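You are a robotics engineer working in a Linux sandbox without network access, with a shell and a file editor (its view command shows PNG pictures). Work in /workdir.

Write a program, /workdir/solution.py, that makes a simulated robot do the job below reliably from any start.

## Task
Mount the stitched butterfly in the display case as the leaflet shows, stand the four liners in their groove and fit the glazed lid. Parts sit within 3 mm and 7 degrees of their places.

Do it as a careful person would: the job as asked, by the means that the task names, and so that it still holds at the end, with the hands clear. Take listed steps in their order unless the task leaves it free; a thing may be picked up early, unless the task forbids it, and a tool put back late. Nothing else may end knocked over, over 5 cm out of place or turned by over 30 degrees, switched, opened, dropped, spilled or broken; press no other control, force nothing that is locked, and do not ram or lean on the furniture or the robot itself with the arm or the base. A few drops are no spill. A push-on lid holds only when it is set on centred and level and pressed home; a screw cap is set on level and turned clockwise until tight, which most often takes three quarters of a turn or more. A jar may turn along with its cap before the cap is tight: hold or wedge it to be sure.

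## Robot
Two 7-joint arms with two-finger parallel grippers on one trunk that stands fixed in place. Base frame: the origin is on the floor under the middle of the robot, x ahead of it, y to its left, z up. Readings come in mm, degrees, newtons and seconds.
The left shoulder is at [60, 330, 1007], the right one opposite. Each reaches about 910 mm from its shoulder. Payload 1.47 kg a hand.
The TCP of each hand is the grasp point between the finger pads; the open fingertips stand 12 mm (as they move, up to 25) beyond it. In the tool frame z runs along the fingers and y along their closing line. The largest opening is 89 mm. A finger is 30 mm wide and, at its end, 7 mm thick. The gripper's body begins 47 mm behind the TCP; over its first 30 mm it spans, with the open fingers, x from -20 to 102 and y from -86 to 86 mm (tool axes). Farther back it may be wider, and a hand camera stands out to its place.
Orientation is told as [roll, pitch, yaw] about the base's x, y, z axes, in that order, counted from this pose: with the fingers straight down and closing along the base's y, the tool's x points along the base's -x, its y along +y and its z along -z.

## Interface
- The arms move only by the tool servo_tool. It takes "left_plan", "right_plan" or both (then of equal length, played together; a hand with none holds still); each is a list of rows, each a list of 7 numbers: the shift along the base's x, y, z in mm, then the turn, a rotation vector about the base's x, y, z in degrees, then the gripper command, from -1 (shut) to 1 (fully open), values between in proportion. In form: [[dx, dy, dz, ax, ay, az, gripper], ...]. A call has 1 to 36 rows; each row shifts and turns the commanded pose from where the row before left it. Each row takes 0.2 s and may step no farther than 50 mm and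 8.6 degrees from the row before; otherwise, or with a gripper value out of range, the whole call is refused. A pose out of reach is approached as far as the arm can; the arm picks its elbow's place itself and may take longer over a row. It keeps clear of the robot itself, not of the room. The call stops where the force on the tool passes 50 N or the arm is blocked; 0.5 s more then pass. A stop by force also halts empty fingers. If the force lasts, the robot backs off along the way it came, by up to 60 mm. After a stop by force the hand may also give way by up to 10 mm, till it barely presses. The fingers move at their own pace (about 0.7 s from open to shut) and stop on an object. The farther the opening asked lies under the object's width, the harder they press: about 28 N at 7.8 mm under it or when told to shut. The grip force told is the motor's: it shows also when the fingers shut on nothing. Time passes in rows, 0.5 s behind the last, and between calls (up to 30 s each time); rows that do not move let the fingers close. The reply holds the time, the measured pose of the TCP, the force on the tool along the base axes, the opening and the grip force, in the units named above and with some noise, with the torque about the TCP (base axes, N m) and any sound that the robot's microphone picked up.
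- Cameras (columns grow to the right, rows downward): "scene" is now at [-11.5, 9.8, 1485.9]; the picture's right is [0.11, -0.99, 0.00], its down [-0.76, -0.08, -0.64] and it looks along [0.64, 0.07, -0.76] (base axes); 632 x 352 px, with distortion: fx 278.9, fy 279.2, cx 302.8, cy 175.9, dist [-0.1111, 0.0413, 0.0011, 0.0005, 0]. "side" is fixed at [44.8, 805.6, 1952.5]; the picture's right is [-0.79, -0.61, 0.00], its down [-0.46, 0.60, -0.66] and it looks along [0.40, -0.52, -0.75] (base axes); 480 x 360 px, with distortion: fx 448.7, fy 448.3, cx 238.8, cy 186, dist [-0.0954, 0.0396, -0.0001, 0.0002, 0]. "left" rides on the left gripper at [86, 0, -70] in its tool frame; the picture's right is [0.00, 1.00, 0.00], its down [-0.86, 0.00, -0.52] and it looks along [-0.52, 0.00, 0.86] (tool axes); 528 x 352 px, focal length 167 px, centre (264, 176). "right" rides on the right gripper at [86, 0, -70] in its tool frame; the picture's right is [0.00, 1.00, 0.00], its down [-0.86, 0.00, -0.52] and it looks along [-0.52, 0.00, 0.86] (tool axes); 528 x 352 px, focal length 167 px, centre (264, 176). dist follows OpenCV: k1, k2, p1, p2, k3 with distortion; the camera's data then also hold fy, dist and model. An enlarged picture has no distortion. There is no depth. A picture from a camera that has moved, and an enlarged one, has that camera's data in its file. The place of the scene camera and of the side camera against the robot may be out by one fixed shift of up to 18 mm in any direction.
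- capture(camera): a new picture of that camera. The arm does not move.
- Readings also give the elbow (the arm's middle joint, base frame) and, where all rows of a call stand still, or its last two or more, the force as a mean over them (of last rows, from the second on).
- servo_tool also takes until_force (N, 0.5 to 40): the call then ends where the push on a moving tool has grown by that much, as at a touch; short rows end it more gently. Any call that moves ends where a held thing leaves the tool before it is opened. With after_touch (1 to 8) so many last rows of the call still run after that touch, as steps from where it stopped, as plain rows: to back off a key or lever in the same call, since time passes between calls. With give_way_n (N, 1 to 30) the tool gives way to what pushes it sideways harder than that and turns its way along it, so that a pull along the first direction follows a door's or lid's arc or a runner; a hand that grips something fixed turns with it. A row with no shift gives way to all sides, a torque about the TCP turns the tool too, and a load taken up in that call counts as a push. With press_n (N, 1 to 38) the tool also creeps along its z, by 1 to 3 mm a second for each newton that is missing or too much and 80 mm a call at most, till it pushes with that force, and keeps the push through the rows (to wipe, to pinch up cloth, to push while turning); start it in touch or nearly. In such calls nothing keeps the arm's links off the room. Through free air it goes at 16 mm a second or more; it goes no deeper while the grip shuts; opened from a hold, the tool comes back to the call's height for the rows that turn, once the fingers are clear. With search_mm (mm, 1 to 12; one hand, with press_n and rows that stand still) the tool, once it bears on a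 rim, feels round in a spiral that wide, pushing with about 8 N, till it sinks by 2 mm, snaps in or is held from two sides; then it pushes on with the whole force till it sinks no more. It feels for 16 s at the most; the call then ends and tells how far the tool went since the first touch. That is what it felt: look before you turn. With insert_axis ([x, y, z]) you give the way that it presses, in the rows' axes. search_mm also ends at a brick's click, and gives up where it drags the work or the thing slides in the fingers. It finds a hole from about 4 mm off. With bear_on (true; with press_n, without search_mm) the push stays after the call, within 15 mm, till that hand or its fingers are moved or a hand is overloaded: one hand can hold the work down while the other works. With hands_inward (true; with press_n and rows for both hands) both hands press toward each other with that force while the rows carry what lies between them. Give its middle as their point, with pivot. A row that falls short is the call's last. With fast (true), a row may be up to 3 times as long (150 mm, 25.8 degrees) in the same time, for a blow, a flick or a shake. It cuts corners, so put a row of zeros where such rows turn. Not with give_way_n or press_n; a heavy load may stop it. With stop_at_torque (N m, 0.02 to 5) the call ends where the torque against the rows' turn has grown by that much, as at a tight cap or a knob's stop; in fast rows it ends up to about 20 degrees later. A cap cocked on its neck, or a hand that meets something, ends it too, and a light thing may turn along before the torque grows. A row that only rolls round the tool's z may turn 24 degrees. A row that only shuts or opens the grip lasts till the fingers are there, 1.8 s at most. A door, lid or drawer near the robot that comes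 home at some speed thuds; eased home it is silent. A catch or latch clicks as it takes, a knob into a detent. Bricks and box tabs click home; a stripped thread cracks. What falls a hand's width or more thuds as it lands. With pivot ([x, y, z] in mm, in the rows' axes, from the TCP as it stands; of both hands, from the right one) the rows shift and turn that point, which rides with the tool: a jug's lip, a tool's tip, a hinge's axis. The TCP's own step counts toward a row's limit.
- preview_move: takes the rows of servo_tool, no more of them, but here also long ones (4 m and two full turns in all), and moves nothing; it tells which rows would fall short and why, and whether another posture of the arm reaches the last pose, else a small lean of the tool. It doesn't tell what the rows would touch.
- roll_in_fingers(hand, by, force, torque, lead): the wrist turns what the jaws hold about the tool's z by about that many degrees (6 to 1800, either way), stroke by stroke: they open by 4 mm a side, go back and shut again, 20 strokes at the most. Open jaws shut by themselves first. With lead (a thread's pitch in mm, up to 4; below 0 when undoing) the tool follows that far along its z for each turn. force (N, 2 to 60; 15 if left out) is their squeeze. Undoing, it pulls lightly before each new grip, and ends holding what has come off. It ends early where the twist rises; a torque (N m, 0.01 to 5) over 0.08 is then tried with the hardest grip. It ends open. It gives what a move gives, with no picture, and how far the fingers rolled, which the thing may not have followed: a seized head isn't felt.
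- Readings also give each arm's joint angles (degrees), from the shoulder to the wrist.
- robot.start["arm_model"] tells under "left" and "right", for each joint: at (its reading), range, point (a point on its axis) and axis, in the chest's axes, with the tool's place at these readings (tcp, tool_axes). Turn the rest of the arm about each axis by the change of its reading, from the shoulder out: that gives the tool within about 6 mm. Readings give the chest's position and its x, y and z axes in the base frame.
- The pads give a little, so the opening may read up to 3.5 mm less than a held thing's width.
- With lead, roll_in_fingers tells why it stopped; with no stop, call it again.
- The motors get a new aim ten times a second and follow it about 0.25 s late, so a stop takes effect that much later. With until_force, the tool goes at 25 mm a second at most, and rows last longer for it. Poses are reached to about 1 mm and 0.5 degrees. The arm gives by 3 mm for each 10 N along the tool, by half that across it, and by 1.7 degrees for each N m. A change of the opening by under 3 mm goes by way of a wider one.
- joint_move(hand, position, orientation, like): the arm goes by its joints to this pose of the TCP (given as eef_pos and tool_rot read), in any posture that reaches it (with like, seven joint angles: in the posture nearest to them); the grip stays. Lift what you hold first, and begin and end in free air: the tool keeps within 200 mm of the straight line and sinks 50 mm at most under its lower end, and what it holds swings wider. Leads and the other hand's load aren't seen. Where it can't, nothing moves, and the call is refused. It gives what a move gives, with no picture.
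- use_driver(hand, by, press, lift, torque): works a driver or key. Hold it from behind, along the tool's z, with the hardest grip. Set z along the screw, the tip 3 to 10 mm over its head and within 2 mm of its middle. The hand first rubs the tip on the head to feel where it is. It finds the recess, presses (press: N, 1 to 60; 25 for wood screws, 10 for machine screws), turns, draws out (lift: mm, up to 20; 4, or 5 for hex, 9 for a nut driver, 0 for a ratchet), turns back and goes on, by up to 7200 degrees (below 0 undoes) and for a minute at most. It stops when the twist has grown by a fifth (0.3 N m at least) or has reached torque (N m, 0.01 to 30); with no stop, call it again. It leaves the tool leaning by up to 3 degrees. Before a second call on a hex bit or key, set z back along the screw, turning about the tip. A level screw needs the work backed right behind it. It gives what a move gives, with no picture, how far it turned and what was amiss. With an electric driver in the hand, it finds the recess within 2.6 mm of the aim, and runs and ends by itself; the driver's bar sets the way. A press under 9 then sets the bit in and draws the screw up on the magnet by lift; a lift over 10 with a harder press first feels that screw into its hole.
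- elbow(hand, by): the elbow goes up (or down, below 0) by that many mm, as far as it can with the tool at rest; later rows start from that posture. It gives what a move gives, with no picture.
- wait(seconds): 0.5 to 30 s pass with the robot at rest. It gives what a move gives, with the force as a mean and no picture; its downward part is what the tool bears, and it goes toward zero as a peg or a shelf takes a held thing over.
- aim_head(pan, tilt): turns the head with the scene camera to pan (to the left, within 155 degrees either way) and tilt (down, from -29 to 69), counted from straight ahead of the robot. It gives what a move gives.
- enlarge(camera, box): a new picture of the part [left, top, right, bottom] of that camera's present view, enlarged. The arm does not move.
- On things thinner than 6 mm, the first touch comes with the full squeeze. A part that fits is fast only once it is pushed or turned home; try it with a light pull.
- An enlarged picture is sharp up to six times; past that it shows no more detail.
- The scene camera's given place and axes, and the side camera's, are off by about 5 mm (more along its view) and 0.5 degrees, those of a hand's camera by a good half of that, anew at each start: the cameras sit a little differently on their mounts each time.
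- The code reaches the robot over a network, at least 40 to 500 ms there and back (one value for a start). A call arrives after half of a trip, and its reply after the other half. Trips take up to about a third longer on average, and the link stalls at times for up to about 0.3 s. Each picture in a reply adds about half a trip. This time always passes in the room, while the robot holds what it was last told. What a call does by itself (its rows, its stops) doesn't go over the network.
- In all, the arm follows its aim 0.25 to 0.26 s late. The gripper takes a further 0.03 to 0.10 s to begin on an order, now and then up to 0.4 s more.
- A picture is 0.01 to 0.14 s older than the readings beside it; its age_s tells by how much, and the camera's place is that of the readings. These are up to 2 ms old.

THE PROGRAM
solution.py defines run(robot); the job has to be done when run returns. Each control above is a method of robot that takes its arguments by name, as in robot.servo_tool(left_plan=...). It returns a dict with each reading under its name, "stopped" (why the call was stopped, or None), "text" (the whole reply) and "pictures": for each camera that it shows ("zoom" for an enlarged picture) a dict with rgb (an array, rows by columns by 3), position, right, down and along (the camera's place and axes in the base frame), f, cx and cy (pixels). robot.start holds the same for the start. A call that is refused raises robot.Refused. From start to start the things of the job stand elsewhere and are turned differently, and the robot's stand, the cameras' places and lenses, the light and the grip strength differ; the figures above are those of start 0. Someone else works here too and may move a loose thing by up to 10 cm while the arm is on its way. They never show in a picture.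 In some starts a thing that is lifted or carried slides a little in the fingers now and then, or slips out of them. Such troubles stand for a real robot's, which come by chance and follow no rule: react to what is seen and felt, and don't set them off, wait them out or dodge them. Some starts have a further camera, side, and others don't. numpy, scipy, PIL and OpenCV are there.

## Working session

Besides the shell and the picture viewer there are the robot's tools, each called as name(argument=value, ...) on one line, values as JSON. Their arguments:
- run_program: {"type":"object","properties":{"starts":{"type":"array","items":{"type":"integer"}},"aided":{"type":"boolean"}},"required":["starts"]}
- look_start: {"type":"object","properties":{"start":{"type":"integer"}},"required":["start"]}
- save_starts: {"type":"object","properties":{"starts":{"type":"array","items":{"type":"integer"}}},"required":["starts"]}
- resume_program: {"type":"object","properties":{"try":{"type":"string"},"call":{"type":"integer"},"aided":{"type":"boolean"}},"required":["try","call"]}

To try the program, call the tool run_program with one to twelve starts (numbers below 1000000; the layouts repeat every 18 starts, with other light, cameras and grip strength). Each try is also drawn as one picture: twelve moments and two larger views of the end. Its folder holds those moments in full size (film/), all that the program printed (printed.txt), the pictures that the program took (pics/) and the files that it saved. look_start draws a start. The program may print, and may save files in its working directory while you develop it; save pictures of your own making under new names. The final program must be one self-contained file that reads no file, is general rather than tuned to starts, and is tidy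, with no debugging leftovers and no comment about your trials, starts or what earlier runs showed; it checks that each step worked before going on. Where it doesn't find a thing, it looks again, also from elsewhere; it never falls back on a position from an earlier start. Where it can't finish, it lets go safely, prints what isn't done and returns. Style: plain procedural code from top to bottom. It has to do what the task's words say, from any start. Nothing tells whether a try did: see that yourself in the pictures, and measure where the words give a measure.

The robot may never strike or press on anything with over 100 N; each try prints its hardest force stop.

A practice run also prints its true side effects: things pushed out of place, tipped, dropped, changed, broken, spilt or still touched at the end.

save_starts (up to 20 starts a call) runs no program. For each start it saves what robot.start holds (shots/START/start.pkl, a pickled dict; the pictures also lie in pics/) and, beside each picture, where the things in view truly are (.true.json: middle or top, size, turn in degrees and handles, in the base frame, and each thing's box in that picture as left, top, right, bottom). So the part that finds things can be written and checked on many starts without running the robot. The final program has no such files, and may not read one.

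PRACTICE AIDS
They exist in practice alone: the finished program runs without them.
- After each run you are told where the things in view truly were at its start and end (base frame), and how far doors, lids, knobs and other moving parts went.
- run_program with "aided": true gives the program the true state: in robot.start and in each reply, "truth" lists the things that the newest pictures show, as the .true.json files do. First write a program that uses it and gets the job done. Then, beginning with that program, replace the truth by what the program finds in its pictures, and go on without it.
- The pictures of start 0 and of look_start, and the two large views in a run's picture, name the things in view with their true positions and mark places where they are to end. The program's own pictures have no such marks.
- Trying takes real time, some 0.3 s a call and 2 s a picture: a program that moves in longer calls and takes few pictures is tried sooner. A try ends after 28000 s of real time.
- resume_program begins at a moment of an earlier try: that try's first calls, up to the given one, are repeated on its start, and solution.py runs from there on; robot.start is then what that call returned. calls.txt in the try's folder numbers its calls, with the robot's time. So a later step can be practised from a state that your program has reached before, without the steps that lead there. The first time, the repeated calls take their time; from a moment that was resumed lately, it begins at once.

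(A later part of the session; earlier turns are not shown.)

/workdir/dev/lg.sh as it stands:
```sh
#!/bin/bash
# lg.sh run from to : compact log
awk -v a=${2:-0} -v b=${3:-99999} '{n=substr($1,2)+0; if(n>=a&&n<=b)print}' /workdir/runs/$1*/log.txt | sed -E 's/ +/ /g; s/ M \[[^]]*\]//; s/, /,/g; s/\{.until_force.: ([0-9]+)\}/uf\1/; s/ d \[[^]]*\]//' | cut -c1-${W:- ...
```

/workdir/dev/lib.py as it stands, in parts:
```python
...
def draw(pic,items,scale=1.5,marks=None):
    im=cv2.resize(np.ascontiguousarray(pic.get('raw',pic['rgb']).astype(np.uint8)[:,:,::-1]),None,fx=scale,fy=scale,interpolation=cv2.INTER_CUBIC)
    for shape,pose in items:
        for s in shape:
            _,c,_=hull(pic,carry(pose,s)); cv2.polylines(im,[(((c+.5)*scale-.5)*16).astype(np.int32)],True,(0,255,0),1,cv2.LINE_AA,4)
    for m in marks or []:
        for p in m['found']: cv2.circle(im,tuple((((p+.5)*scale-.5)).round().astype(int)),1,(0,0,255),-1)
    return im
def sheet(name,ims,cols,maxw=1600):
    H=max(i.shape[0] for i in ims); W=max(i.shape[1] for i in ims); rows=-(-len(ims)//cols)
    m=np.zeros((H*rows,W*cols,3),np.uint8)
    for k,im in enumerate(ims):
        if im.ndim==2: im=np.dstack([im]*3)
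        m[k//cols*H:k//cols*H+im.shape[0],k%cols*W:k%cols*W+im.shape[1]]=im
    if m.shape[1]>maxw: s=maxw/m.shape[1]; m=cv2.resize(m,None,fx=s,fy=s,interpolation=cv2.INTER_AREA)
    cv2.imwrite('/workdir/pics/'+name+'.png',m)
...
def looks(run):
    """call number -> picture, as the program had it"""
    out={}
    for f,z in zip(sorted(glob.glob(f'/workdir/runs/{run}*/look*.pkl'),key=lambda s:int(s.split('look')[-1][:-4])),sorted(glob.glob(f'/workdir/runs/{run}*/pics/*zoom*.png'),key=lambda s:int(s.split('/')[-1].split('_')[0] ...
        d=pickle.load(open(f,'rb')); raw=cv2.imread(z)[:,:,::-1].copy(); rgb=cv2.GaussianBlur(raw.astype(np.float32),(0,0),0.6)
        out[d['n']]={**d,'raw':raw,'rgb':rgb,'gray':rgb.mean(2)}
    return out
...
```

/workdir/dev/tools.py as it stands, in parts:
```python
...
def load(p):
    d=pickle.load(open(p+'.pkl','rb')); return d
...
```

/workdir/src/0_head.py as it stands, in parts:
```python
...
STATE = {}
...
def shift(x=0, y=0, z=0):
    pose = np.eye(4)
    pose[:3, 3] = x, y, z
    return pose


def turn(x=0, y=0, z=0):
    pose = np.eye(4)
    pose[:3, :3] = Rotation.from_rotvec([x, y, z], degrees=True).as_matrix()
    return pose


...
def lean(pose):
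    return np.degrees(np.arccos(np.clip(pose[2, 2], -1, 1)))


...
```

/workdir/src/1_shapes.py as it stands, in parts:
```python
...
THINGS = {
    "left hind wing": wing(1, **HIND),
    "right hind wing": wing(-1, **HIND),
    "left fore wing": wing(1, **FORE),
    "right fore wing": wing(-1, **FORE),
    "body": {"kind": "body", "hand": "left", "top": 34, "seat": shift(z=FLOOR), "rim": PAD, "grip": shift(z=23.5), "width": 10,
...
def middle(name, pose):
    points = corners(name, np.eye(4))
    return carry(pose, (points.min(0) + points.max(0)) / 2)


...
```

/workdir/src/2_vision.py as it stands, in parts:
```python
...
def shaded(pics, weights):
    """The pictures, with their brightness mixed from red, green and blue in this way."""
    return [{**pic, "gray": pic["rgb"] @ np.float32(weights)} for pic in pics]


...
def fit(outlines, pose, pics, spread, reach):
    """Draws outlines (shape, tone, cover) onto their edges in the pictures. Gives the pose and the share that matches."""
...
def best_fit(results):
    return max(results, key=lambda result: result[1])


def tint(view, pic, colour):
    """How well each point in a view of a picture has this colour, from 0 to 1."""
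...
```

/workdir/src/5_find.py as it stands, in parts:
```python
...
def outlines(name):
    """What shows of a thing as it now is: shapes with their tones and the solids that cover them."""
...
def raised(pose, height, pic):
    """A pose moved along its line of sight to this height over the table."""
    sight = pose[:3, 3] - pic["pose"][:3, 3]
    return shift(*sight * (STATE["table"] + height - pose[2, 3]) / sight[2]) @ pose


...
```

```bash
cd /workdir/dev; cat build.py debug.py trace.txt lib.py dropper.py e7.py ed.py; cat ls.sh lq.sh; ls /workdir /workdir/dev; nproc
```

```text
import sys, glob, pickle, base64, zlib
src=''.join(open(f).read() for f in sorted(glob.glob('/workdir/src/[0-9]_*.py')))
if len(sys.argv)>1 and sys.argv[1]=='final':
    open('/workdir/solution.py','w').write(src); sys.exit()
res='';n=0;code=''
if len(sys.argv)>2 and sys.argv[1]=='exp': code=open(sys.argv[2]).read()
elif len(sys.argv)>2:   # build.py run call [code]
    n=int(sys.argv[2]); st=pickle.load(open(glob.glob(f'/workdir/runs/{sys.argv[1]}*/state{n:03d}.pkl')[0],'rb'))
    for w in st['whole'].values(): w['shape']=w['gray'].shape; w.pop('rgb',None); w.pop('gray')
    for s in st['stitches'].values(): s['looks']=s['looks']
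    res=base64.b85encode(zlib.compress(pickle.dumps(st))).decode(); code=open(sys.argv[3]).read() if len(sys.argv)>3 else 'job()'
tr=open('/workdir/dev/trace.txt').read().split()
open('/workdir/solution.py','w').write(src+f'\n_RESUME={res!r}\n_RESUME_N={n}\n_RESUME_CODE={code!r}\n_TRACE={tr!r}\n'+open('/workdir/dev/debug.py').read())


# ======== debug add-on (not part of the final program)
import pickle as _pk, time as _tm, traceback as _tb
np.set_printoptions(precision=2, suppress=True, linewidth=200)
_D = {"n": 0, "k": 0, "depth": 0}
_log = open("log.txt", "w")
def LOG(*a): print(f"[{_D['n']}]" + " " * _D["depth"], *a, file=_log, flush=True)
def SH(T): return "None" if T is None else f"({T[0,3]:.1f},{T[1,3]:.1f},{T[2,3]:.1f}|{heading(T):.1f},{lean(T):.1f})"
def _fmt(v):
    if isinstance(v, np.ndarray) and v.shape == (4, 4): return SH(v)
    if isinstance(v, (tuple, list)): return "[" + ",".join(_fmt(x) for x in v[:3]) + "]"
    if isinstance(v, dict): return "pic"
    if isinstance(v, np.ndarray) and v.size > 6: return "arr"
    if isinstance(v, (float, np.floating)): return f"{v:.2f}"
    return str(v)[:60]
_order = order
def order(control, **a):
    try: r = _order(control, **a)
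    except STATE["robot"].Refused as e: LOG("  REFUSED", control, a.get("hand"), np.round(a.get("position", 0)), np.round(a.get("orientation", 0)), str(e)[:200]); raise
    _D["n"] += 1
    if r.get("time_s", 0) > _D.get("cap", 1e9): raise RuntimeError("time cap")
    if control == "servo_tool":
        h = "left" if "left_plan" in a else "right"; rows = np.array(a[h + "_plan"])
        extra = [l for l in r["text"].split("\n") if any(w in l.lower() for w in ("sound", "click", "thud", "short", "search", "felt", "stop", "slid", "left the"))]
        LOG("  .", h[0], len(rows), rows[:, :3].sum(0).round(1), f"g{(rows[-1,6]+1)*44.5:.0f}", {k: v for k, v in a.items() if "plan" not in k} or "", SH(hand_pose(h)), "F", r[h + "_wrist_force"], "M", r[h + "_moment"], "w", r[h + "_width"], r[h + "_gripper_force"], "J", [int(j) for j in r[h + "_joint angles"]], *[e.replace("the force on the tool changed by as much as was asked; the commanded pose now lies on the row's line, as far along as the tool got", "TOUCH")[:260] for e in extra])
    elif control not in ("enlarge",): LOG("  .", control, r.get("stopped") or "", STATE["read"].get(a.get("hand", "") + "_joint angles", ""), SH(hand_pose(a["hand"])) if "hand" in a else "", "t", STATE["read"]["time_s"])
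    if "truth" in r and control == "enlarge":
        ch = []
        for t in r["truth"]:
            if "centre" in t and "yaw" in t:
                key = (t["name"], tuple(t["centre"]), t["yaw"], t["tilt"])
                if key not in _D.setdefault("seen", set()): _D["seen"].add(key); ch.append(f"{t['name']}{[int(x) for x in t['centre']]}y{t['yaw']:.0f}t{t['tilt']}")
        if ch: LOG("  T", *ch)
    return r
_look = look
def look(camera, points):
    p = _look(camera, points); p["n"] = _D["n"]; p["camera"] = camera
    _pk.dump({k: v for k, v in p.items() if k not in ("rgb", "gray")}, open(f"look{_D['n']:03d}.pkl", "wb")); return p
def _overlay(tag, shape, pose, pics):
    ims = []
    for p in pics[:2]:
        im = np.ascontiguousarray(p["rgb"].astype(np.uint8)[:, :, ::-1])
        for ss, col in ((p["blockers"], (255, 0, 255)), ([carry(pose, s) for s in shape], (0, 255, 0))):
            for s in ss: cv2.polylines(im, [(np.clip(hull(p, s)[1], -3000, 3000) * 16).astype(np.int32)], True, col, 1, cv2.LINE_AA, 4)
        ims.append(im)
    _D["k"] += 1
    cv2.imwrite(f"ov{_D['n']:03d}_{_D['k']:03d}_{tag}.jpg", np.hstack([np.pad(i, ((0, max(j.shape[0] for j in ims) - i.shape[0]), (0, 0), (0, 0))) for i in ims]), [cv2.IMWRITE_JPEG_QUALITY, 88])
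_fit = fit
def fit(outs, pose, pics, spread, reach):
    out = _fit(outs, pose, pics, spread, reach); shape = [s for o in outs for s in o[0]]
    tag = next((n.replace(" ", "") for n, t in THINGS.items() if t["shape"] is outs[0][0]), "")
    if tag:
        LOG("  fit", tag, [p.get("n") for p in pics], SH(out[0]), "d", offset(pose, out[0]), f"share {out[1]:.2f}")
        if reach > 1 and (out[1] > 0.5 or reach < 10): _overlay(tag, shape, out[0], pics)
    return out
def _trace(name):
    f = globals()[name]
    def g(*a, **k):
        LOG(">", name, *[_fmt(x) for x in a]); _D["depth"] += 1
        if name in _CHECK: _pk.dump({k2: v for k2, v in STATE.items() if k2 not in ("robot", "read", "survey")}, open(f"state{_D['n']:03d}.pkl", "wb"))
        try: r = f(*a, **k)
        finally: _D["depth"] -= 1
        if r is not None or name in ("hover", "gauge", "follow_wing", "surface", "read_wing"): LOG("<", name, _fmt(r), offset(np.eye(4), r) if name in ("hover", "gauge") and r is not None else offset(STATE["at"]["case"] @ THINGS[a[0]]["seat"], STATE["at"][a[0]]) if name == "is_seated" else "")
        if name == "sight_in": LOG(STATE["mount"][a[0]], SH(STATE["at"][a[1]]))
        return r
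    globals()[name] = g
_CHECK = ("mount", "put_back", "make_room", "pick_up", "find_part", "find_loose_liner", "find_loose_lid")
for _n in _TRACE:
    if _n in globals(): _trace(_n)
def job():
    for name in PARTS:
        if name not in STATE["mounted"]: mount(name)
    put_back()
_run = run
def run(robot):
    t0 = _tm.time()
    try:
        if _RESUME:
            import base64, zlib
            STATE.update(_pk.loads(zlib.decompress(base64.b85decode(_RESUME))), robot=robot, read=dict(robot.start))
            for c, w in STATE["whole"].items(): w["gray"] = np.zeros(w.pop("shape"))
            _D["n"] = _RESUME_N
            order("servo_tool", left_plan=[[0] * 6 + [float(np.clip(STATE["width"]["left"] / 44.5 - 1, -1, 1))]])
            exec(_RESUME_CODE, globals())
        elif _RESUME_CODE: begin(robot); exec(_RESUME_CODE, globals())
        else: _run(robot)
    except Exception:
        LOG(_tb.format_exc()); print(_tb.format_exc()[-300:])
    print("calls", _D["n"], "real", int(_tm.time() - t0), "sim", STATE["read"].get("time_s"), "mounted", len(STATE["mounted"]))
make_room find_parts find_large slide take_hold calibrate calibrate_head mount find_part identify_body identify_wing recognise_wing find_loose_liner find_loose_lid plan_pick hand_over pick_up set_down hover gauge insert press_home is_seated put_back push feel measure_table
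insert_liner
import glob, pickle, os, sys
for _f in sorted(glob.glob('/workdir/src/[0-9]_*.py')): exec(compile(open(_f).read(),_f,'exec'))
np.set_printoptions(precision=2,suppress=True,linewidth=160)
STATE['mount']={k:np.zeros(6) for k in('left','right','scene')}
def lp(path,cam='left'):
    d=pickle.load(open('/workdir/runs/'+path+'.pkl','rb')); p=read_picture(d,cam); p['r']=d.get('r'); p['raw']=d['rgb']; return p
def draw(pic,items,scale=1.5,marks=None):
    im=cv2.resize(np.ascontiguousarray(pic.get('raw',pic['rgb']).astype(np.uint8)[:,:,::-1]),None,fx=scale,fy=scale,interpolation=cv2.INTER_CUBIC)
    for shape,pose in items:
        for s in shape:
            _,c,_=hull(pic,carry(pose,s)); cv2.polylines(im,[(((c+.5)*scale-.5)*16).astype(np.int32)],True,(0,255,0),1,cv2.LINE_AA,4)
    for m in marks or []:
        for p in m['found']: cv2.circle(im,tuple((((p+.5)*scale-.5)).round().astype(int)),1,(0,0,255),-1)
    return im
def sheet(name,ims,cols,maxw=1600):
    H=max(i.shape[0] for i in ims); W=max(i.shape[1] for i in ims); rows=-(-len(ims)//cols)
    m=np.zeros((H*rows,W*cols,3),np.uint8)
    for k,im in enumerate(ims):
        if im.ndim==2: im=np.dstack([im]*3)
        m[k//cols*H:k//cols*H+im.shape[0],k%cols*W:k%cols*W+im.shape[1]]=im
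    if m.shape[1]>maxw: s=maxw/m.shape[1]; m=cv2.resize(m,None,fx=s,fy=s,interpolation=cv2.INTER_AREA)
    cv2.imwrite('/workdir/pics/'+name+'.png',m)
def show(T): return f"({T[0,3]:.2f},{T[1,3]:.2f},{T[2,3]:.2f}) yaw {heading(T):.2f} lean {lean(T):.2f}"
def u8(v): return np.nan_to_num(v).clip(0,255).astype(np.uint8)[:,:,::-1].copy()
def handpose(r,h):
    T=shift(*r[h+'_eef_pos']); T[:3,:3]=Rotation.from_euler('xyz',r[h+'_tool_rot'],degrees=True).as_matrix(); return T@turn(z=90)
def gridded(pic,T,half,step,every=5,crop=None):
    v=u8(plan_view(pic,T,plan_grid(half,step))); n=round(half/step); o=v.copy()
    for t in range(-int(half//every)*every,int(half)+1,every):
        k=int(round(n+t/step)); c=(0,0,255) if t==0 else (0,200,0); cv2.line(o,(k,0),(k,2*n),c,1); cv2.line(o,(0,k),(2*n,k),c,1)
    return cv2.addWeighted(v,.6,o,.4,0)
def fit_shape(make,g,gs,views,reaches,tone=-1,verbose=True):
    """views: list of [pose,pics,spread]"""
    g=np.array(g,float); n=len(g)
    for reach in reaches:
        S=make(g); V=np.vstack(S); D=np.stack([(np.vstack(make(g+e*1e-3))-V)/1e-3 for e in np.eye(n)],-1)
        starts=np.cumsum([0]+[len(s) for s in S])
        def dP(P):
            out=[]
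            for q in P:
                best=None
                for s0,s in zip(starts,S):
                    a=s[:,None];b=s[None];d=b-a;t=((q-a)*d).sum(-1)/((d*d).sum(-1)+1e-9);e=norm(a+d*t[...,None]-q,axis=-1)+(t<0)+(t>1)
                    i,j=np.unravel_index(e.argmin(),e.shape)
                    if best is None or e[i,j]<best[0]: best=(e[i,j],D[s0+i]*(1-t[i,j])+D[s0+j]*t[i,j])
                out.append(best[1])
            return np.array(out).reshape(-1,3,n)
        M=[[(m,dP(m['points']),p) for p in ps for m in [edge_marks(S,T,p,reach,tone)]] for T,ps,_ in views]
        def mis(v): return np.concatenate([edge_misfit({**m,'points':m['points']+j@v[:n]},nudged(views[k][0],v[n+6*k:n+6*k+6]),p) for k in range(len(views)) for m,j,p in M[k]])
        v=solve(mis,np.r_[gs,np.concatenate([w[2] for w in views])],reach/6); g=g+v[:n]
        for k,w in enumerate(views): w[0]=nudged(w[0],v[n+6*k:n+6*k+6])
        if verbose: print(reach,g,np.median(abs(mis(v))).round(3))
    return g
def fingers(hand,w):
    tip=np.interp(w,[0,22,44,62,89],[24.6,25,23.8,20.8,12])
    return [carry(hand,s) for side in(-1,1) for s in(box((side*w/2,side*(w/2+6.5)),(-16,16),(-tip,40-tip)),box((side*w/2,side*(w/2+13)),(-9,9),(7-tip,45-tip)),
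        np.vstack([box((side*w/2,side*(w/2+16)),(-10,10),(40-tip,)),box((side*(w/2+5),side*(w/3+58)),(-10,10),(70-tip,))]))]
def block_own(p,h):
    p['blockers']=fingers(handpose(p['r'],h),p['r'][h+'_width']); return p
import json
def lh(path,cam='left'):
    d=json.load(open(path[:-4]+'.json')); d['rgb']=cv2.imread(path)[:,:,::-1].copy(); p=read_picture(d,cam); p['raw']=d['rgb']; return p
def zooms(run): return sorted(glob.glob(f'/workdir/runs/{run}/pics/*zoom*.png'))
def looks(run):
    """call number -> picture, as the program had it"""
    out={}
    for f,z in zip(sorted(glob.glob(f'/workdir/runs/{run}*/look*.pkl'),key=lambda s:int(s.split('look')[-1][:-4])),sorted(glob.glob(f'/workdir/runs/{run}*/pics/*zoom*.png'),key=lambda s:int(s.split('/')[-1].split('_')[0]))):
        d=pickle.load(open(f,'rb')); raw=cv2.imread(z)[:,:,::-1].copy(); rgb=cv2.GaussianBlur(raw.astype(np.float32),(0,0),0.6)
        out[d['n']]={**d,'raw':raw,'rgb':rgb,'gray':rgb.mean(2)}
    return out
def state(run,n): return pickle.load(open(glob.glob(f'/workdir/runs/{run}*/state{n:03d}.pkl')[0],'rb'))
def recal(L,mount):
    for p in L.values(): p['pose']=nudged(p['given'],mount[p['camera']])
STATE.setdefault("tried", {})
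DROPS = {}
_hover = hover
def hover(name, hand, held, spot):
    if name not in DROPS: return _hover(name, hand, held, spot)
    frac = DROPS.pop(name)
    a = hand_pose(hand); a[2, 3] = STATE["table"] + 50 - held[2, 3]
    b = STATE["at"]["case"] @ spot @ inv(held); b[2, 3] = a[2, 3]
    move(hand, [a], step=20, rest=0)
    rows = rows_between(hand, a, b, 20); k = int(frac * len(rows))
    g = lambda w: float(np.clip(w / 44.5 - 1, -1, 1))
    order("servo_tool", **{hand + "_plan": [[*map(float, r), g(THINGS[name]["width"] + (14 if i >= k else -9))] for i, r in enumerate(rows[:k + 5])][:36]})
    set_fingers(hand, STATE["width"][hand])
    LOG("DROP", name, round(frac, 2))
    return None
def lay(name, x, y, rx, ry, yaw, up=10):
    if name not in STATE["home"]: find(name)
    hand, held = pick_up(name)
    if held is None: return
    pose = shift(x, y, 0) @ turn(z=yaw - 90) @ turn(rx, ry)
    pose = shift(z=STATE["table"] + up - min(corners(name, pose)[:, 2].min(), np.vstack(gripper(pose @ inv(held), THINGS[name]["width"] + 25))[:, 2].min())) @ pose
    travel(hand, pose @ inv(held), clear=120, step=30)
    set_fingers(hand, THINGS[name]["width"] + 25)
    move(hand, [hand_pose(hand) @ shift(z=60)], step=20)
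    STATE["at"][name] = pose; STATE["tried"][name] = []
    LOG("DROP", name)
    find(name)
STATE.setdefault("tried", {})
DROPS = {}
_hover = hover
def hover(name, hand, held, spot):
    if name not in DROPS: return _hover(name, hand, held, spot)
    frac = DROPS.pop(name)
    a = hand_pose(hand); a[2, 3] = STATE["table"] + 50 - held[2, 3]
    b = STATE["at"]["case"] @ spot @ inv(held); b[2, 3] = a[2, 3]
    move(hand, [a], step=20, rest=0)
    rows = rows_between(hand, a, b, 20); k = int(frac * len(rows))
    g = lambda w: float(np.clip(w / 44.5 - 1, -1, 1))
    order("servo_tool", **{hand + "_plan": [[*map(float, r), g(THINGS[name]["width"] + (14 if i >= k else -9))] for i, r in enumerate(rows[:k + 5])][:36]})
    set_fingers(hand, STATE["width"][hand])
    LOG("DROP", name, round(frac, 2))
    return None
def lay(name, x, y, rx, ry, yaw, up=10):
    if name not in STATE["home"]: find(name)
    hand, held = pick_up(name)
    if held is None: return
    pose = shift(x, y, 0) @ turn(z=yaw - 90) @ turn(rx, ry)
    pose = shift(z=STATE["table"] + up - min(corners(name, pose)[:, 2].min(), np.vstack(gripper(pose @ inv(held), THINGS[name]["width"] + 25))[:, 2].min())) @ pose
    travel(hand, pose @ inv(held), clear=120, step=30)
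    set_fingers(hand, THINGS[name]["width"] + 25)
    move(hand, [hand_pose(hand) @ shift(z=60)], step=20)
    STATE["at"][name] = pose; STATE["tried"][name] = []
    LOG("DROP", name)
    find(name)
_D["cap"] = 1900
try:
    make_room(); find_parts()
    rng = np.random.default_rng(int(abs(STATE["home"]["case"][0, 3] * 70)))
    for n in [rng.choice(WINGS[:2]), rng.choice(WINGS[2:]), "body", rng.choice(LINERS), "lid"]: DROPS[str(n)] = rng.uniform(0.1, 0.8)
    job()
except Unfinished as e: LOG("UNFINISHED", e); print("UNFINISHED", e)
def sub(f,a,b,c=1):
    f='/workdir/src/'+f if '/' not in f else f
    s=open(f).read(); assert a in s,(f,a); open(f,'w').write(s.replace(a,b,c))
#!/bin/bash
# short outline from the first DROP on
n=${2:-$(grep DROP /workdir/runs/$1/log.txt | head -1 | sed -E 's/^\[([0-9]+)\].*/\1/')}
W=${W:-150} /workdir/dev/lo.sh $1 $n $3 | grep -v "< \(hover\|gauge\|find_large\|press_home\)\|> \(insert_liner\|find_part\|hand_over\)"
#!/bin/bash
W=${W:-230} /workdir/dev/lg.sh $1 $2 $3 | sed -E 's/ J \[[^]]*\]//; s/stopped in row [0-9]+ \((left|right) hand\): //' | grep -v "fit .*share 0.[0-4]"
/workdir:
dev
pics
runs
shots
show_truth.py
solution.py
src
src_v1
start0

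/workdir/dev:
E0.pkl
E1.pkl
E2.pkl
E3.pkl
base.py
bodycases.pkl
build.py
cal006.npy
debug.py
dropper.py
drops.py
e1.py
e2.py
e3.py
e4.py
e5.py
e6.py
e7.py
ed.py
edge_strength.txt
layouts.pkl
lg.sh
lib.py
lo.sh
lq.sh
ls.sh
mont.py
mount006.npy
p1.py
p2.py
p3.py
p4.py
p5.py
t1.py
t10.py
t11.py
t12.py
t13.py
t14.py
t2.py
t20.py
t21.py
t22.py
t3.py
t30.py
t31.py
t32.py
t33.py
t4.py
t5.py
t6.py
t7.py
t8.py
t9.py
tools.py
trace.txt
v1.py
v2.py
v3.py
v4.py
v5.py
v6.py
v7.py
wings.pkl
2
```

```bash
cd /workdir; ls -d */ ; ls runs 2>/dev/null | tail -20; cat dev/v5.py
```

```text
dev/
pics/
runs/
shots/
src/
src_v1/
start0/
016_start8
017_start45
018_start45
019_start45
020_start18
020_start22
020_start28
020_start29
021_start108
021_start120
021_start122
021_start124
022_start22
022_start28
022_start29
022_start43
023_start22
023_start28
023_start29
023_start43
from lib import *
import re
# all identify_body calls
cases=[]
for f in sorted(glob.glob('/workdir/runs/02*/log.txt')):
    run=f.split('/')[-2]; lines=open(f).read().split('\n'); truth=None
    for i,l in enumerate(lines):
        for m in re.finditer(r'butterfly body\[(\d+), (-?\d+), (\d+)\]y(-?\d+)t(\d+)',l): truth=[int(x) for x in m.groups()]
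        m=re.match(r'\[(\d+)\] +> identify_body \(([-\d.]+),([-\d.]+),([-\d.]+)\|([-\d.]+)',l)
        if m:
            v=[float(x) for x in m.groups()]; cases.append((run,int(v[0]),shift(*v[1:4])@turn(z=v[4]),truth))
pickle.dump(cases,open('bodycases.pkl','wb'))
for c in cases: print(c[0],c[1],show(c[2]),c[3])
```

```bash
cd /workdir/dev; ls ../runs/023_start22/state* | tr '\n' ' '; echo; W=200 ./lq.sh 023_start22 600 700 | tail -60; python3 v5.py
```

```text
../runs/023_start22/state002.pkl ../runs/023_start22/state076.pkl ../runs/023_start22/state082.pkl ../runs/023_start22/state088.pkl ../runs/023_start22/state094.pkl ../runs/023_start22/state100.pkl ../runs/023_start22/state106.pkl ../runs/023_start22/state123.pkl ../runs/023_start22/state135.pkl ../runs/023_start22/state149.pkl ../runs/023_start22/state162.pkl ../runs/023_start22/state178.pkl ../runs/023_start22/state188.pkl ../runs/023_start22/state223.pkl ../runs/023_start22/state243.pkl ../runs/023_start22/state272.pkl ../runs/023_start22/state289.pkl ../runs/023_start22/state300.pkl ../runs/023_start22/state340.pkl ../runs/023_start22/state355.pkl ../runs/023_start22/state361.pkl ../runs/023_start22/state402.pkl ../runs/023_start22/state404.pkl ../runs/023_start22/state419.pkl ../runs/023_start22/state425.pkl ../runs/023_start22/state440.pkl ../runs/023_start22/state446.pkl ../runs/023_start22/state473.pkl ../runs/023_start22/state475.pkl ../runs/023_start22/state502.pkl ../runs/023_start22/state504.pkl ../runs/023_start22/state532.pkl ../runs/023_start22/state534.pkl ../runs/023_start22/state559.pkl ../runs/023_start22/state561.pkl ../runs/023_start22/state580.pkl ../runs/023_start22/state586.pkl ../runs/023_start22/state622.pkl ../runs/023_start22/state628.pkl 
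[600] . r 3 [-2.5 5. -3.6] g0 (494.9,-70.0,828.9|2.9,0.5) F [0.3,0.0,-2.1] w 9.2 28.0
[601] . r 3 [-0.1 -0. -0.4] g0 (495.8,-69.9,828.0|2.9,0.5) F [-0.3,0.4,-1.6] w 9.2 27.5
[602] . r 3 [-1. -0.1 0.5] g0 (494.9,-68.9,828.6|3.4,0.8) F [-1.7,0.3,-1.6] w 9.2 28.0
[603] . r 3 [-0.1 -1.1 -0.1] g0 (494.4,-70.5,828.7|3.4,0.5) F [-0.1,0.9,-1.4] w 9.2 27.9
[604] . r 3 [ 0.4 0.5 -0.2] g0 (494.1,-69.9,828.7|2.9,0.7) F [0.7,0.0,-2.6] w 9.2 27.8
[605] . r 3 [ 0.7 -0.1 -0.2] g0 (494.9,-70.6,828.8|2.9,0.6) F [0.9,-0.2,-2.1] w 9.2 28.1
[606] . r 11 [ 0. 0. -16.3] g0 uf20 (496.2,-69.0,813.0|3.3,0.3) F [1.0,-0.7,0.9] w 9.2 27.8
[606] < insert True 
[607] . r 3 [0. 0. 0.] g14 (494.8,-68.5,812.7|3.4,0.4) F [-1.1,-0.6,2.9] w 13.3 0.0
[608] . r 5 [ 0. 0. 35.] g14 (496.0,-69.3,847.6|3.3,0.5) F [0.2,0.1,0.0] w 14.0 0.0
[608] > press_home lid right
[608] > feel right (647.9,-60.6,800.0|3.3,0.0) 15 9
[609] . r 5 [151.9 8.7 -12. ] g0 (647.9,-60.6,836.3|3.1,0.1) F [0.0,-0.4,-0.8] w 0.0 22.5
[610] . r 16 [ 0. -0. -28.2] g0 uf15 (647.6,-60.9,824.3|3.2,0.2) F [-0.8,-0.9,1.1] w 0.0 22.1 TOUCH
[610] < feel 0.00 
[610] > feel right (566.6,24.7,800.0|3.2,0.0) 15 9
[611] . r 5 [-81. 85.6 11.3] g0 (568.7,25.4,834.3|3.4,0.3) F [-0.8,0.2,0.3] w 0.0 22.8
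[612] . r 15 [ -2.1 -0.7 -26.2] g0 uf15 (565.4,24.0,824.4|3.3,0.1) F [-0.4,-1.9,0.6] w 0.0 22.6 TOUCH
[612] < feel 0.10 
[612] > feel right (578.6,-155.9,800.0|3.3,0.0) 15 9
[613] . r 7 [ 13.2 -179.9 11.2] g0 (576.5,-155.3,833.9|3.4,0.2) F [0.8,0.0,-0.1] w 0.0 22.5
[614] . r 14 [ 2.1 -0.6 -25.8] g0 uf15 (579.7,-154.7,824.2|3.1,0.1) F [-0.7,0.1,0.7] w 0.0 22.6 TOUCH
[614] < feel -0.10 
[614] > feel right (497.3,-70.7,800.0|3.1,0.0) 15 9
[615] . r 5 [-82.4 84. 11.4] g0 (494.2,-72.6,838.0|3.2,0.1) F [-0.2,-0.1,0.4] w 0.0 22.7
[616] . r 17 [ 3.1 1.9 -29.9] g0 uf15 (498.5,-71.4,824.4|3.1,0.1) F [0.9,-1.6,1.0] w 0.0 22.4 TOUCH
[616] < feel 0.10 
[617] . r 3 [ 0. 0. 35.] g0 (498.0,-71.5,858.4|3.1,0.1) F [-0.5,0.9,0.3] w 0.0 22.5
[617] < press_home True 
[617] > is_seated lid right
[618] T display case[573,-64,756]y-87t0 hind wing[551,-40,755]y-85t0 fore wing[594,-25,759]y-87t0 hind wing[554,-89,755]y-88t0 fore wing[598,-99,759]y-86t0 butterfly body[569,-64,763]y-86t0 long liner
[619] fit case [619,618] (573.3,-64.1,740.0|-86.3,0.0) share 0.89
[621] fit lid [621,620] (575.0,-63.1,769.9|-85.8,0.3) share 0.55
[622] fit case [622,620] (573.5,-64.3,740.0|-86.4,0.0) share 0.91
[622] < is_seated False [-1.13 1.63 -2.11 0.21 0.27 0.63]
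[622] > find_loose_lid
[623] . r 16 [-15.9 -41.5 27.1] g89 (481.5,-113.7,885.9|-90.2,19.8) F [0.3,0.1,0.5] w 88.7 0.0
[625] . r 3 [76.8 0.7 18.8] g89 (559.3,-111.3,906.9|-90.0,3.8) F [0.2,-0.1,0.5] w 88.7 0.0
[627] . r 10 [ 6.3 -11. -2.2] g89 (565.1,-123.1,902.6|-20.0,4.0) F [0.0,-0.4,0.4] w 88.7 0.1
[628] fit lid [624,626,628] (572.9,-62.5,771.7|-85.8,0.2) share 0.65
[628] fit lid [624,626,628] (572.9,-62.5,771.7|-85.8,0.2) share 0.65
[628] < find_loose_lid (572.9,-62.5,771.7|-85.8,0.2) 
[628] > put_back
[628] > find_large case right [573.47 -64.31 740. ]
[629] . r 12 [-71.3 58.2 14.9] g89 (491.9,-64.6,918.8|-90.0,18.0) F [0.0,-0.2,0.2] w 88.7 0.0
[631] . joint_move [-21.4,-31.5,0.7,137.2,0.8,74.2,-20.8] (359.0,-440.4,1019.7|-90.2,0.4) t 1197.4
[633] . r 11 [ 161.4 371.8 -102.2] g89 (518.8,-70.1,916.5|-89.6,17.6) F [-0.3,0.5,-0.2] w 88.7 0.1
[635] . r 5 [-162.4 1.5 1. ] g89 (358.7,-66.3,920.1|-90.3,18.0) F [0.1,0.0,-0.3] w 88.7 0.0
[637] . r 10 [ 48.3 373.9 -2.6] g89 (407.3,306.2,913.9|-90.1,18.0) F [0.1,0.2,-0.4] w 88.7 0.1
[638] . elbow [58.9,53.9,16.4,49.0,-31.4,73.3,76.0] (407.7,306.6,916.1|-90.1,18.1) t 1211.2
[640] . joint_move [-21.2,-31.3,0.8,136.9,0.5,74.3,-20.6] (360.0,-440.5,1020.6|-90.1,0.1) t 1214.7
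[642] . r 11 [ 164.4 371.9 -103.1] g89 (524.7,-69.6,917.5|-90.0,17.9) F [0.0,0.5,0.6] w 88.7 0.0
[643] fit case [643] (732.1,-50.3,740.0|-85.8,0.0) share 0.66
[643] fit case [643] (732.1,-49.9,740.0|-85.9,0.0) share 0.57
[644] . r 5 [-164.3 1. 0. ] g89 (360.9,-66.6,914.9|-89.7,18.1) F [0.7,0.3,0.2] w 88.7 0.0
[646] . r 10 [ 46.1 374.2 2.6] g89 (405.0,304.9,917.8|-90.1,18.1) F [0.2,0.4,0.0] w 88.7 0.1
[647] . elbow [49.0,58.3,42.3,48.3,-53.2,80.3,82.1] (404.7,305.0,917.7|-90.0,18.0) t 1229.3
[648] UNFINISHED the case isn't to be seen
020_start18 96 (678.60,289.00,739.90) yaw -45.00 lean 0.00 [751, 273, 745, 165, 87]
020_start18 100 (496.60,193.00,739.90) yaw -95.00 lean 0.00 [751, 273, 745, 165, 87]
020_start18 104 (750.60,269.00,739.90) yaw -105.00 lean 0.00 [751, 273, 745, 165, 87]
020_start22 93 (499.90,197.60,740.20) yaw -5.00 lean 0.00 [500, 199, 763, -95, 0]
020_start28 94 (664.90,276.50,740.00) yaw -80.00 lean 0.00 [667, 278, 757, -174, 0]
020_start28 579 (617.70,209.60,740.00) yaw -75.00 lean 0.00 [627, 214, 753, 175, 55]
020_start28 618 (607.20,135.10,740.00) yaw -95.00 lean 0.00 [608, 138, 789, -6, 179]
020_start28 622 (799.20,203.10,740.00) yaw -100.00 lean 0.00 [608, 138, 789, -6, 179]
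020_start28 626 (603.20,-16.90,740.00) yaw -10.00 lean 0.00 [608, 138, 789, -6, 179]
020_start28 633 (607.00,141.30,740.00) yaw -95.00 lean 0.00 [608, 138, 789, -6, 179]
020_start28 637 (799.00,201.30,740.00) yaw -100.00 lean 0.00 [608, 138, 789, -6, 179]
020_start28 641 (515.00,139.30,740.00) yaw -15.00 lean 0.00 [608, 138, 789, -6, 179]
020_start28 647 (390.30,286.60,740.00) yaw -180.00 lean 0.00 [608, 138, 789, -6, 179]
020_start28 651 (494.30,122.60,740.00) yaw -85.00 lean 0.00 [608, 138, 789, -6, 179]
020_start28 657 (386.10,199.50,740.00) yaw -5.00 lean 0.00 [608, 138, 789, -6, 179]
020_start28 661 (492.10,-2.50,740.00) yaw -90.00 lean 0.00 [608, 138, 789, -6, 179]
020_start28 667 (532.20,176.50,740.00) yaw -5.00 lean 0.00 [608, 138, 789, -6, 179]
020_start28 673 (489.80,4.70,740.00) yaw -90.00 lean 0.00 [608, 138, 789, -6, 179]
020_start28 677 (519.80,142.70,740.00) yaw -5.00 lean 0.00 [608, 138, 789, -6, 179]
020_start28 683 (386.60,383.30,740.00) yaw -180.00 lean 0.00 [608, 138, 789, -6, 179]
020_start28 690 (491.10,56.70,740.00) yaw -85.00 lean 0.00 [608, 138, 789, -6, 179]
020_start28 694 (491.10,98.70,740.00) yaw -90.00 lean 0.00 [608, 138, 789, -6, 179]
020_start29 94 (604.80,205.60,740.10) yaw -180.00 lean 0.00 [602, 205, 763, -90, 0]
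021_start108 109 (677.90,287.20,740.00) yaw -45.00 lean 0.00 None
021_start108 113 (747.90,267.20,740.00) yaw -105.00 lean 0.00 None
021_start120 97 (438.10,200.20,740.10) yaw -180.00 lean 0.00 None
021_start122 100 (549.30,308.50,739.90) yaw -180.00 lean 0.00 None
021_start124 94 (578.80,297.20,740.00) yaw -30.00 lean 0.00 None
021_start124 98 (488.80,275.20,740.00) yaw -5.00 lean 0.00 None
022_start22 97 (498.90,198.30,740.00) yaw -5.00 lean 0.00 [500, 199, 763, -95, 0]
022_start28 94 (665.20,276.00,740.00) yaw -90.00 lean 0.00 [667, 278, 757, -174, 0]
022_start29 95 (604.70,206.90,739.90) yaw -180.00 lean 0.00 [602, 205, 763, -90, 0]
022_start43 98 (436.60,238.80,740.00) yaw -180.00 lean 0.00 [435, 240, 763, -81, 0]
023_start22 102 (498.40,198.90,740.00) yaw -5.00 lean 0.00 [500, 199, 763, -95, 0]
023_start22 357 (536.00,-5.10,740.00) yaw -180.00 lean 0.00 [532, 6, 767, 90, 120]
023_start28 97 (664.30,274.30,740.00) yaw -80.00 lean 0.00 [667, 278, 757, -174, 0]
023_start28 313 (564.40,135.40,740.00) yaw -160.00 lean 0.00 [570, 129, 767, -92, 51]
023_start28 324 (562.90,133.30,740.00) yaw -180.00 lean 0.00 [570, 129, 767, -92, 51]
023_start28 329 (598.90,-22.70,740.00) yaw -10.00 lean 0.00 [570, 129, 767, -92, 51]
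023_start28 334 (484.90,5.30,740.00) yaw -115.00 lean 0.00 [570, 129, 767, -92, 51]
023_start28 340 (798.60,201.10,740.00) yaw -100.00 lean 0.00 [570, 129, 767, -92, 51]
023_start28 344 (568.60,131.10,740.00) yaw -180.00 lean 0.00 [570, 129, 767, -92, 51]
023_start28 348 (624.60,73.10,740.00) yaw -95.00 lean 0.00 [570, 129, 767, -92, 51]
023_start28 354 (398.30,284.20,740.00) yaw -5.00 lean 0.00 [570, 129, 767, -92, 51]
023_start28 358 (492.30,118.20,740.00) yaw -85.00 lean 0.00 [570, 129, 767, -92, 51]
023_start28 364 (395.00,195.70,740.00) yaw -45.00 lean 0.00 [570, 129, 767, -92, 51]
023_start28 368 (487.00,-8.30,740.00) yaw -95.00 lean 0.00 [570, 129, 767, -92, 51]
023_start28 374 (800.20,202.90,740.00) yaw -100.00 lean 0.00 [570, 129, 767, -92, 51]
023_start28 378 (532.20,430.90,740.00) yaw -170.00 lean 0.00 [570, 129, 767, -92, 51]
023_start28 384 (489.30,92.30,740.00) yaw -95.00 lean 0.00 [570, 129, 767, -92, 51]
023_start28 388 (507.30,136.30,740.00) yaw -180.00 lean 0.00 [570, 129, 767, -92, 51]
023_start28 394 (387.90,379.30,740.00) yaw -180.00 lean 0.00 [570, 129, 767, -92, 51]
023_start28 398 (389.90,337.30,740.00) yaw -35.00 lean 0.00 [570, 129, 767, -92, 51]
023_start28 404 (497.20,-187.60,740.00) yaw -90.00 lean 0.00 [570, 129, 767, -92, 51]
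023_start28 408 (489.20,64.40,740.00) yaw -85.00 lean 0.00 [570, 129, 767, -92, 51]
023_start29 95 (604.20,205.50,739.90) yaw -180.00 lean 0.00 [602, 205, 763, -90, 0]
023_start29 267 (599.20,73.10,739.90) yaw -180.00 lean 0.00 [598, 67, 745, -89, 87]
023_start43 98 (435.60,238.70,739.80) yaw -180.00 lean 0.00 [435, 240, 763, -81, 0]
```

```bash
cd /workdir/dev; python3 - <<'E'
from lib import *
L=looks('023_start28')
print([k for k in L if 305<k<350])
ims=[]
for k in (312,315,317,326,328,346):
    if k in L: ims.append(draw(L[k],[],1.0))
sheet('b28',ims,3)
E
W=200 ./lq.sh 023_start28 305 329 | grep -v "^\[[0-9]*\] \. "
```

```text
[311, 313, 315, 317, 324, 326, 329, 332, 334, 336, 338, 340, 342, 344, 346, 348]
[305] DROP body 0.72
[305] < gauge None 
[305] < insert False 
[306] > set_down body left (0.0,-1.2,-48.3|0.0,0.0)
[309] > find_large case left [555.88 55.86 740. ]
[311] T butterfly body[570,129,767]y-92t51
[311] fit case [311] (555.3,54.3,740.0|-91.6,0.0) share 0.93
[311] fit case [311] (555.3,54.3,740.0|-91.6,0.0) share 0.93
[311] fit case [311] (564.3,54.1,740.0|-91.6,0.0) share 0.56
[311] < find_large (555.3,54.3,740.0|-91.6,0.0) 
[311] > find_part [body]
[313] > identify_body (564.4,135.4,740.0|-160.0,0.0) pic
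[317] < identify_body [body,(580.8,120.1,758.8|-79.3,52.2)] 
[317] > pick_up body
[317] > plan_pick body
[317] < plan_pick [right,[[(14.9,42.7,28.0|30.0,90.0),9.80],[(0.0,0.0,48.3|0.0,0.0),10]]] 
[317] > take_hold body right (14.9,42.7,28.0|30.0,90.0) 9.80 False
[322] < take_hold False 
[322] < pick_up [None,None] 
[322] > find_part [body]
[324] > identify_body (562.9,133.3,740.0|-180.0,0.0) pic
[329] > identify_body (598.9,-22.7,740.0|-10.0,0.0) pic
```

View /workdir/pics/b28.png

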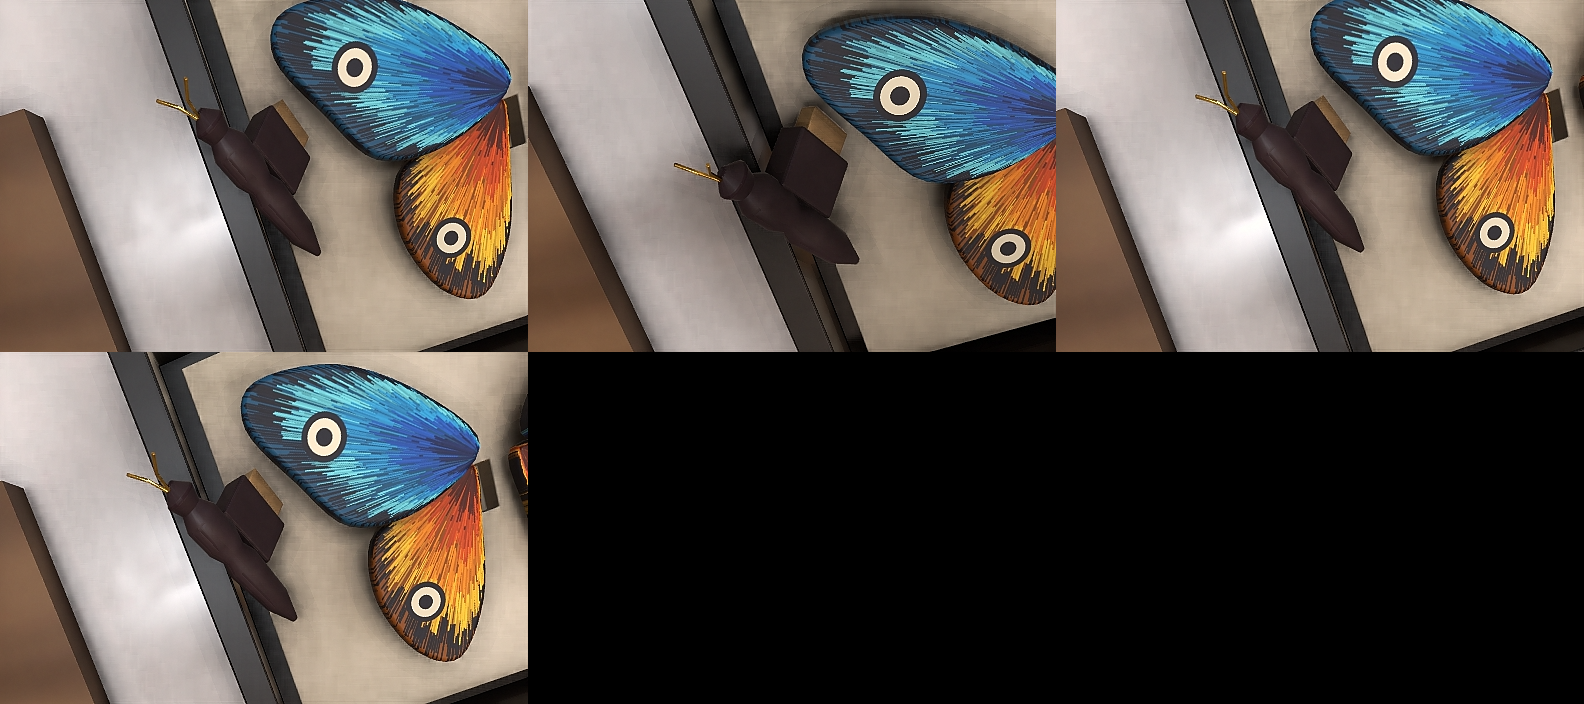

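```bash
cd /workdir/dev; cat > v8.py <<'E'
from lib import *
import sys,time
cases=pickle.load(open('bodycases.pkl','rb'))
LL={}
sel=[]
for run,n,guess,truth in cases:
    good=truth is not None and norm(guess[:2,3]-truth[:2])<25
    if truth is None and (run,n) in (('021_start108',113),('021_start120',97),('021_start122',100),('021_start124',98)): good=True
    if run not in LL: LL={run:looks(run)}
    L=LL[run]; ks=sorted(L); 
    wide=[k for k in ks if k<=n and np.abs(L[k]['pose'][2,3]-1060)<25][-1]
    nxt=[k for k in ks if k>n][:2]
    sel.append((run,n,guess,truth,good,{k:v for k,v in L[wide].items() if k!='raw'},[L[k] for k in nxt]))
pickle.dump(sel,open('/tmp/bodysel.pkl','wb'))
print(len(sel),sum(s[4] for s in sel))
E
python3 v8.py
cat > v9.py <<'E'
from lib import *
import sys,time
sel=pickle.load(open('/tmp/bodysel.pkl','rb')); STATE['table']=740
def ident(guess,wide,pics,W):
    axis = guess @ shift(z=THINGS["body"]["pattern"][4])
    pics = shaded(pics, W)
    spindle_only = [(THINGS["body"]["shape"][:3], -1, [])]
    pose, s0 = best_fit(fit(spindle_only, raised(axis, height, wide) @ turn(z=angle) @ shift(0, 2.5, -28), pics, [5, 5, 5, 8, 0, 8], 10)
                       for angle in (90, -90) for height in (6, 20, 36))
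    pose, share = best_fit(fit(outlines("body"), pose @ shift(z=28) @ turn(y=roll) @ shift(z=-28), pics, [2, 2, 2, 3, 8, 3], 2.5)
                           for roll in range(-180, 180, 15))
    return pose,s0,share
for run,n,guess,truth,good,wide,pics in sel:
    if not good and n%3: continue
    out=[]
    for W in ([1,0,0],[-1,3,-1],[-0.7,2,-0.3]):
        p,s0,s=ident(guess,wide,pics,W); m=middle('body',p)
        out.append(f"{s0:.2f} {s:.2f} {m.round().astype(int)} t{lean(p):.0f}")
    print(run[:3],run[9:],n,'GOOD' if good else 'bad ',truth if good else '',' | '.join(out),flush=True)
E
time python3 v9.py
```

```text
58 24
020 18 96 bad   0.53 0.60 [694 299 773] t101 | 0.50 0.54 [685 291 757] t9 | 0.47 0.55 [688 287 741] t18
020 18 104 GOOD [751, 273, 745, 165, 87] 0.50 0.86 [751 271 745] t88 | 0.50 0.90 [751 271 745] t88 | 0.50 0.91 [752 271 747] t97
020 22 93 GOOD [500, 199, 763, -95, 0] 0.64 0.70 [501 197 762] t4 | 0.67 0.71 [501 197 762] t4 | 0.66 0.71 [501 197 762] t4
020 28 94 GOOD [667, 278, 757, -174, 0] 0.90 0.94 [665 276 758] t7 | 0.93 0.94 [665 276 758] t7 | 0.93 0.94 [665 276 758] t7
020 28 579 GOOD [627, 214, 753, 175, 55] 0.51 0.99 [626 212 754] t57 | 0.53 0.98 [626 212 754] t57 | 0.51 0.99 [626 212 754] t57
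020 28 618 GOOD [608, 138, 789, -6, 179] 0.61 0.76 [607 136 790] t179 | 0.70 0.88 [607 136 790] t179 | 0.71 0.88 [607 136 790] t179
020 28 633 GOOD [608, 138, 789, -6, 179] 0.70 0.83 [607 137 789] t179 | 0.74 0.91 [607 137 789] t179 | 0.73 0.91 [607 137 789] t179
020 28 651 bad   0.44 0.50 [497 109 764] t159 | 0.40 0.45 [492 109 774] t158 | 0.37 0.48 [492 109 774] t158
020 28 657 bad   0.03 0.07 [372 195 730] t50 | 0.07 0.09 [381 212 762] t125 | 0.05 0.07 [373 194 733] t47
020 28 690 bad   0.37 0.44 [483  53 773] t22 | 0.38 0.44 [483  55 772] t22 | 0.39 0.45 [483  55 772] t23
020 29 94 GOOD [602, 205, 763, -90, 0] 0.67 0.69 [603 205 762] t5 | 0.70 0.71 [603 206 762] t4 | 0.70 0.71 [603 206 762] t4
021 108 113 GOOD None 0.47 0.80 [750 272 749] t103 | 0.47 0.95 [750 272 748] t98 | 0.47 0.95 [750 272 748] t98
021 120 97 GOOD None 0.92 0.95 [441 202 764] t2 | 0.93 0.97 [441 202 764] t2 | 0.93 0.97 [441 202 764] t2
021 122 100 GOOD None 0.88 0.96 [548 308 764] t2 | 0.91 0.98 [548 308 764] t2 | 0.88 0.96 [548 308 764] t2
021 124 98 GOOD None 0.90 0.98 [490 275 764] t3 | 0.90 0.96 [490 275 764] t3 | 0.90 0.96 [490 275 764] t3
022 22 97 GOOD [500, 199, 763, -95, 0] 0.84 0.89 [501 198 763] t2 | 0.87 0.91 [501 198 763] t2 | 0.85 0.90 [501 198 763] t2
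022 28 94 GOOD [667, 278, 757, -174, 0] 0.91 0.93 [665 276 758] t5 | 0.94 0.93 [665 276 758] t5 | 0.95 0.93 [666 276 758] t1
022 29 95 GOOD [602, 205, 763, -90, 0] 0.73 0.78 [603 205 762] t3 | 0.74 0.77 [603 206 762] t3 | 0.74 0.78 [603 206 762] t3
022 43 98 GOOD [435, 240, 763, -81, 0] 0.92 0.93 [434 240 763] t1 | 0.93 0.93 [434 240 763] t1 | 0.92 0.93 [434 240 763] t1
023 22 102 GOOD [500, 199, 763, -95, 0] 0.87 0.96 [501 197 764] t1 | 0.88 0.96 [501 197 764] t1 | 0.87 0.96 [501 197 764] t1
023 22 357 GOOD [532, 6, 767, 90, 120] 0.55 0.86 [533   4 767] t120 | 0.55 0.85 [533   4 767] t119 | 0.55 0.85 [533   4 768] t122
023 28 97 GOOD [667, 278, 757, -174, 0] 0.93 0.94 [665 276 758] t5 | 0.97 0.95 [666 276 758] t3 | 0.97 0.95 [666 276 758] t3
023 28 313 GOOD [570, 129, 767, -92, 51] 0.47 0.79 [569 129 768] t52 | 0.54 0.86 [569 129 768] t52 | 0.50 0.85 [569 129 768] t52
023 28 324 GOOD [570, 129, 767, -92, 51] 0.38 0.48 [555 132 762] t30 | 0.30 0.38 [556 134 780] t166 | 0.29 0.39 [553 134 779] t169
023 28 344 GOOD [570, 129, 767, -92, 51] 0.33 0.42 [573 125 765] t24 | 0.31 0.33 [560 128 739] t167 | 0.28 0.34 [568 123 782] t48
023 28 348 bad   0.39 0.48 [623  65 766] t173 | 0.42 0.42 [623  65 745] t8 | 0.41 0.46 [623  64 766] t173
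023 28 354 bad   0.05 0.09 [374 279 730] t60 | 0.06 0.14 [385 293 742] t63 | 0.06 0.09 [374 275 729] t46
023 28 378 bad   0.42 0.58 [523 413 765] t164 | 0.47 0.62 [536 407 745] t18 | 0.46 0.56 [530 413 765] t163
023 28 384 bad   0.41 0.45 [486  97 741] t20 | 0.39 0.45 [482  91 773] t24 | 0.39 0.42 [492  91 793] t154
023 28 408 bad   0.38 0.38 [488  76 771] t153 | 0.37 0.43 [482  62 774] t23 | 0.37 0.45 [482  62 774] t23
023 29 95 GOOD [602, 205, 763, -90, 0] 0.63 0.67 [603 205 761] t5 | 0.66 0.66 [603 207 762] t1 | 0.66 0.67 [603 207 784] t178
023 29 267 GOOD [598, 67, 745, -89, 87] 0.54 0.82 [599  69 745] t93 | 0.54 0.82 [599  69 746] t95 | 0.53 0.82 [599  69 746] t95
023 43 98 GOOD [435, 240, 763, -81, 0] 0.92 0.95 [435 240 764] t1 | 0.94 0.96 [435 240 764] t1 | 0.93 0.96 [435 240 764] t1
real	8m47.867s
user	8m45.224s
sys	0m0.753s
```

```bash
cd /workdir/dev; python3 - <<'E'
from lib import *
sel=pickle.load(open('/tmp/bodysel.pkl','rb')); STATE['table']=740
ims=[]
for run,n,guess,truth,good,wide,pics in sel:
    if (run[:3],n) in (('023',95),('023',324),('020',93),('023',267),('020',104),('023',357)):
        for p in pics:
            t=tint(cv2.GaussianBlur(p['rgb'],(0,0),1),p,'plum')
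            ims+= [draw(p,[],0.75), cv2.resize(np.uint8(t*255),None,fx=.75,fy=.75)]
sheet('b2',ims,4)
E
```

```text
(no output)
```

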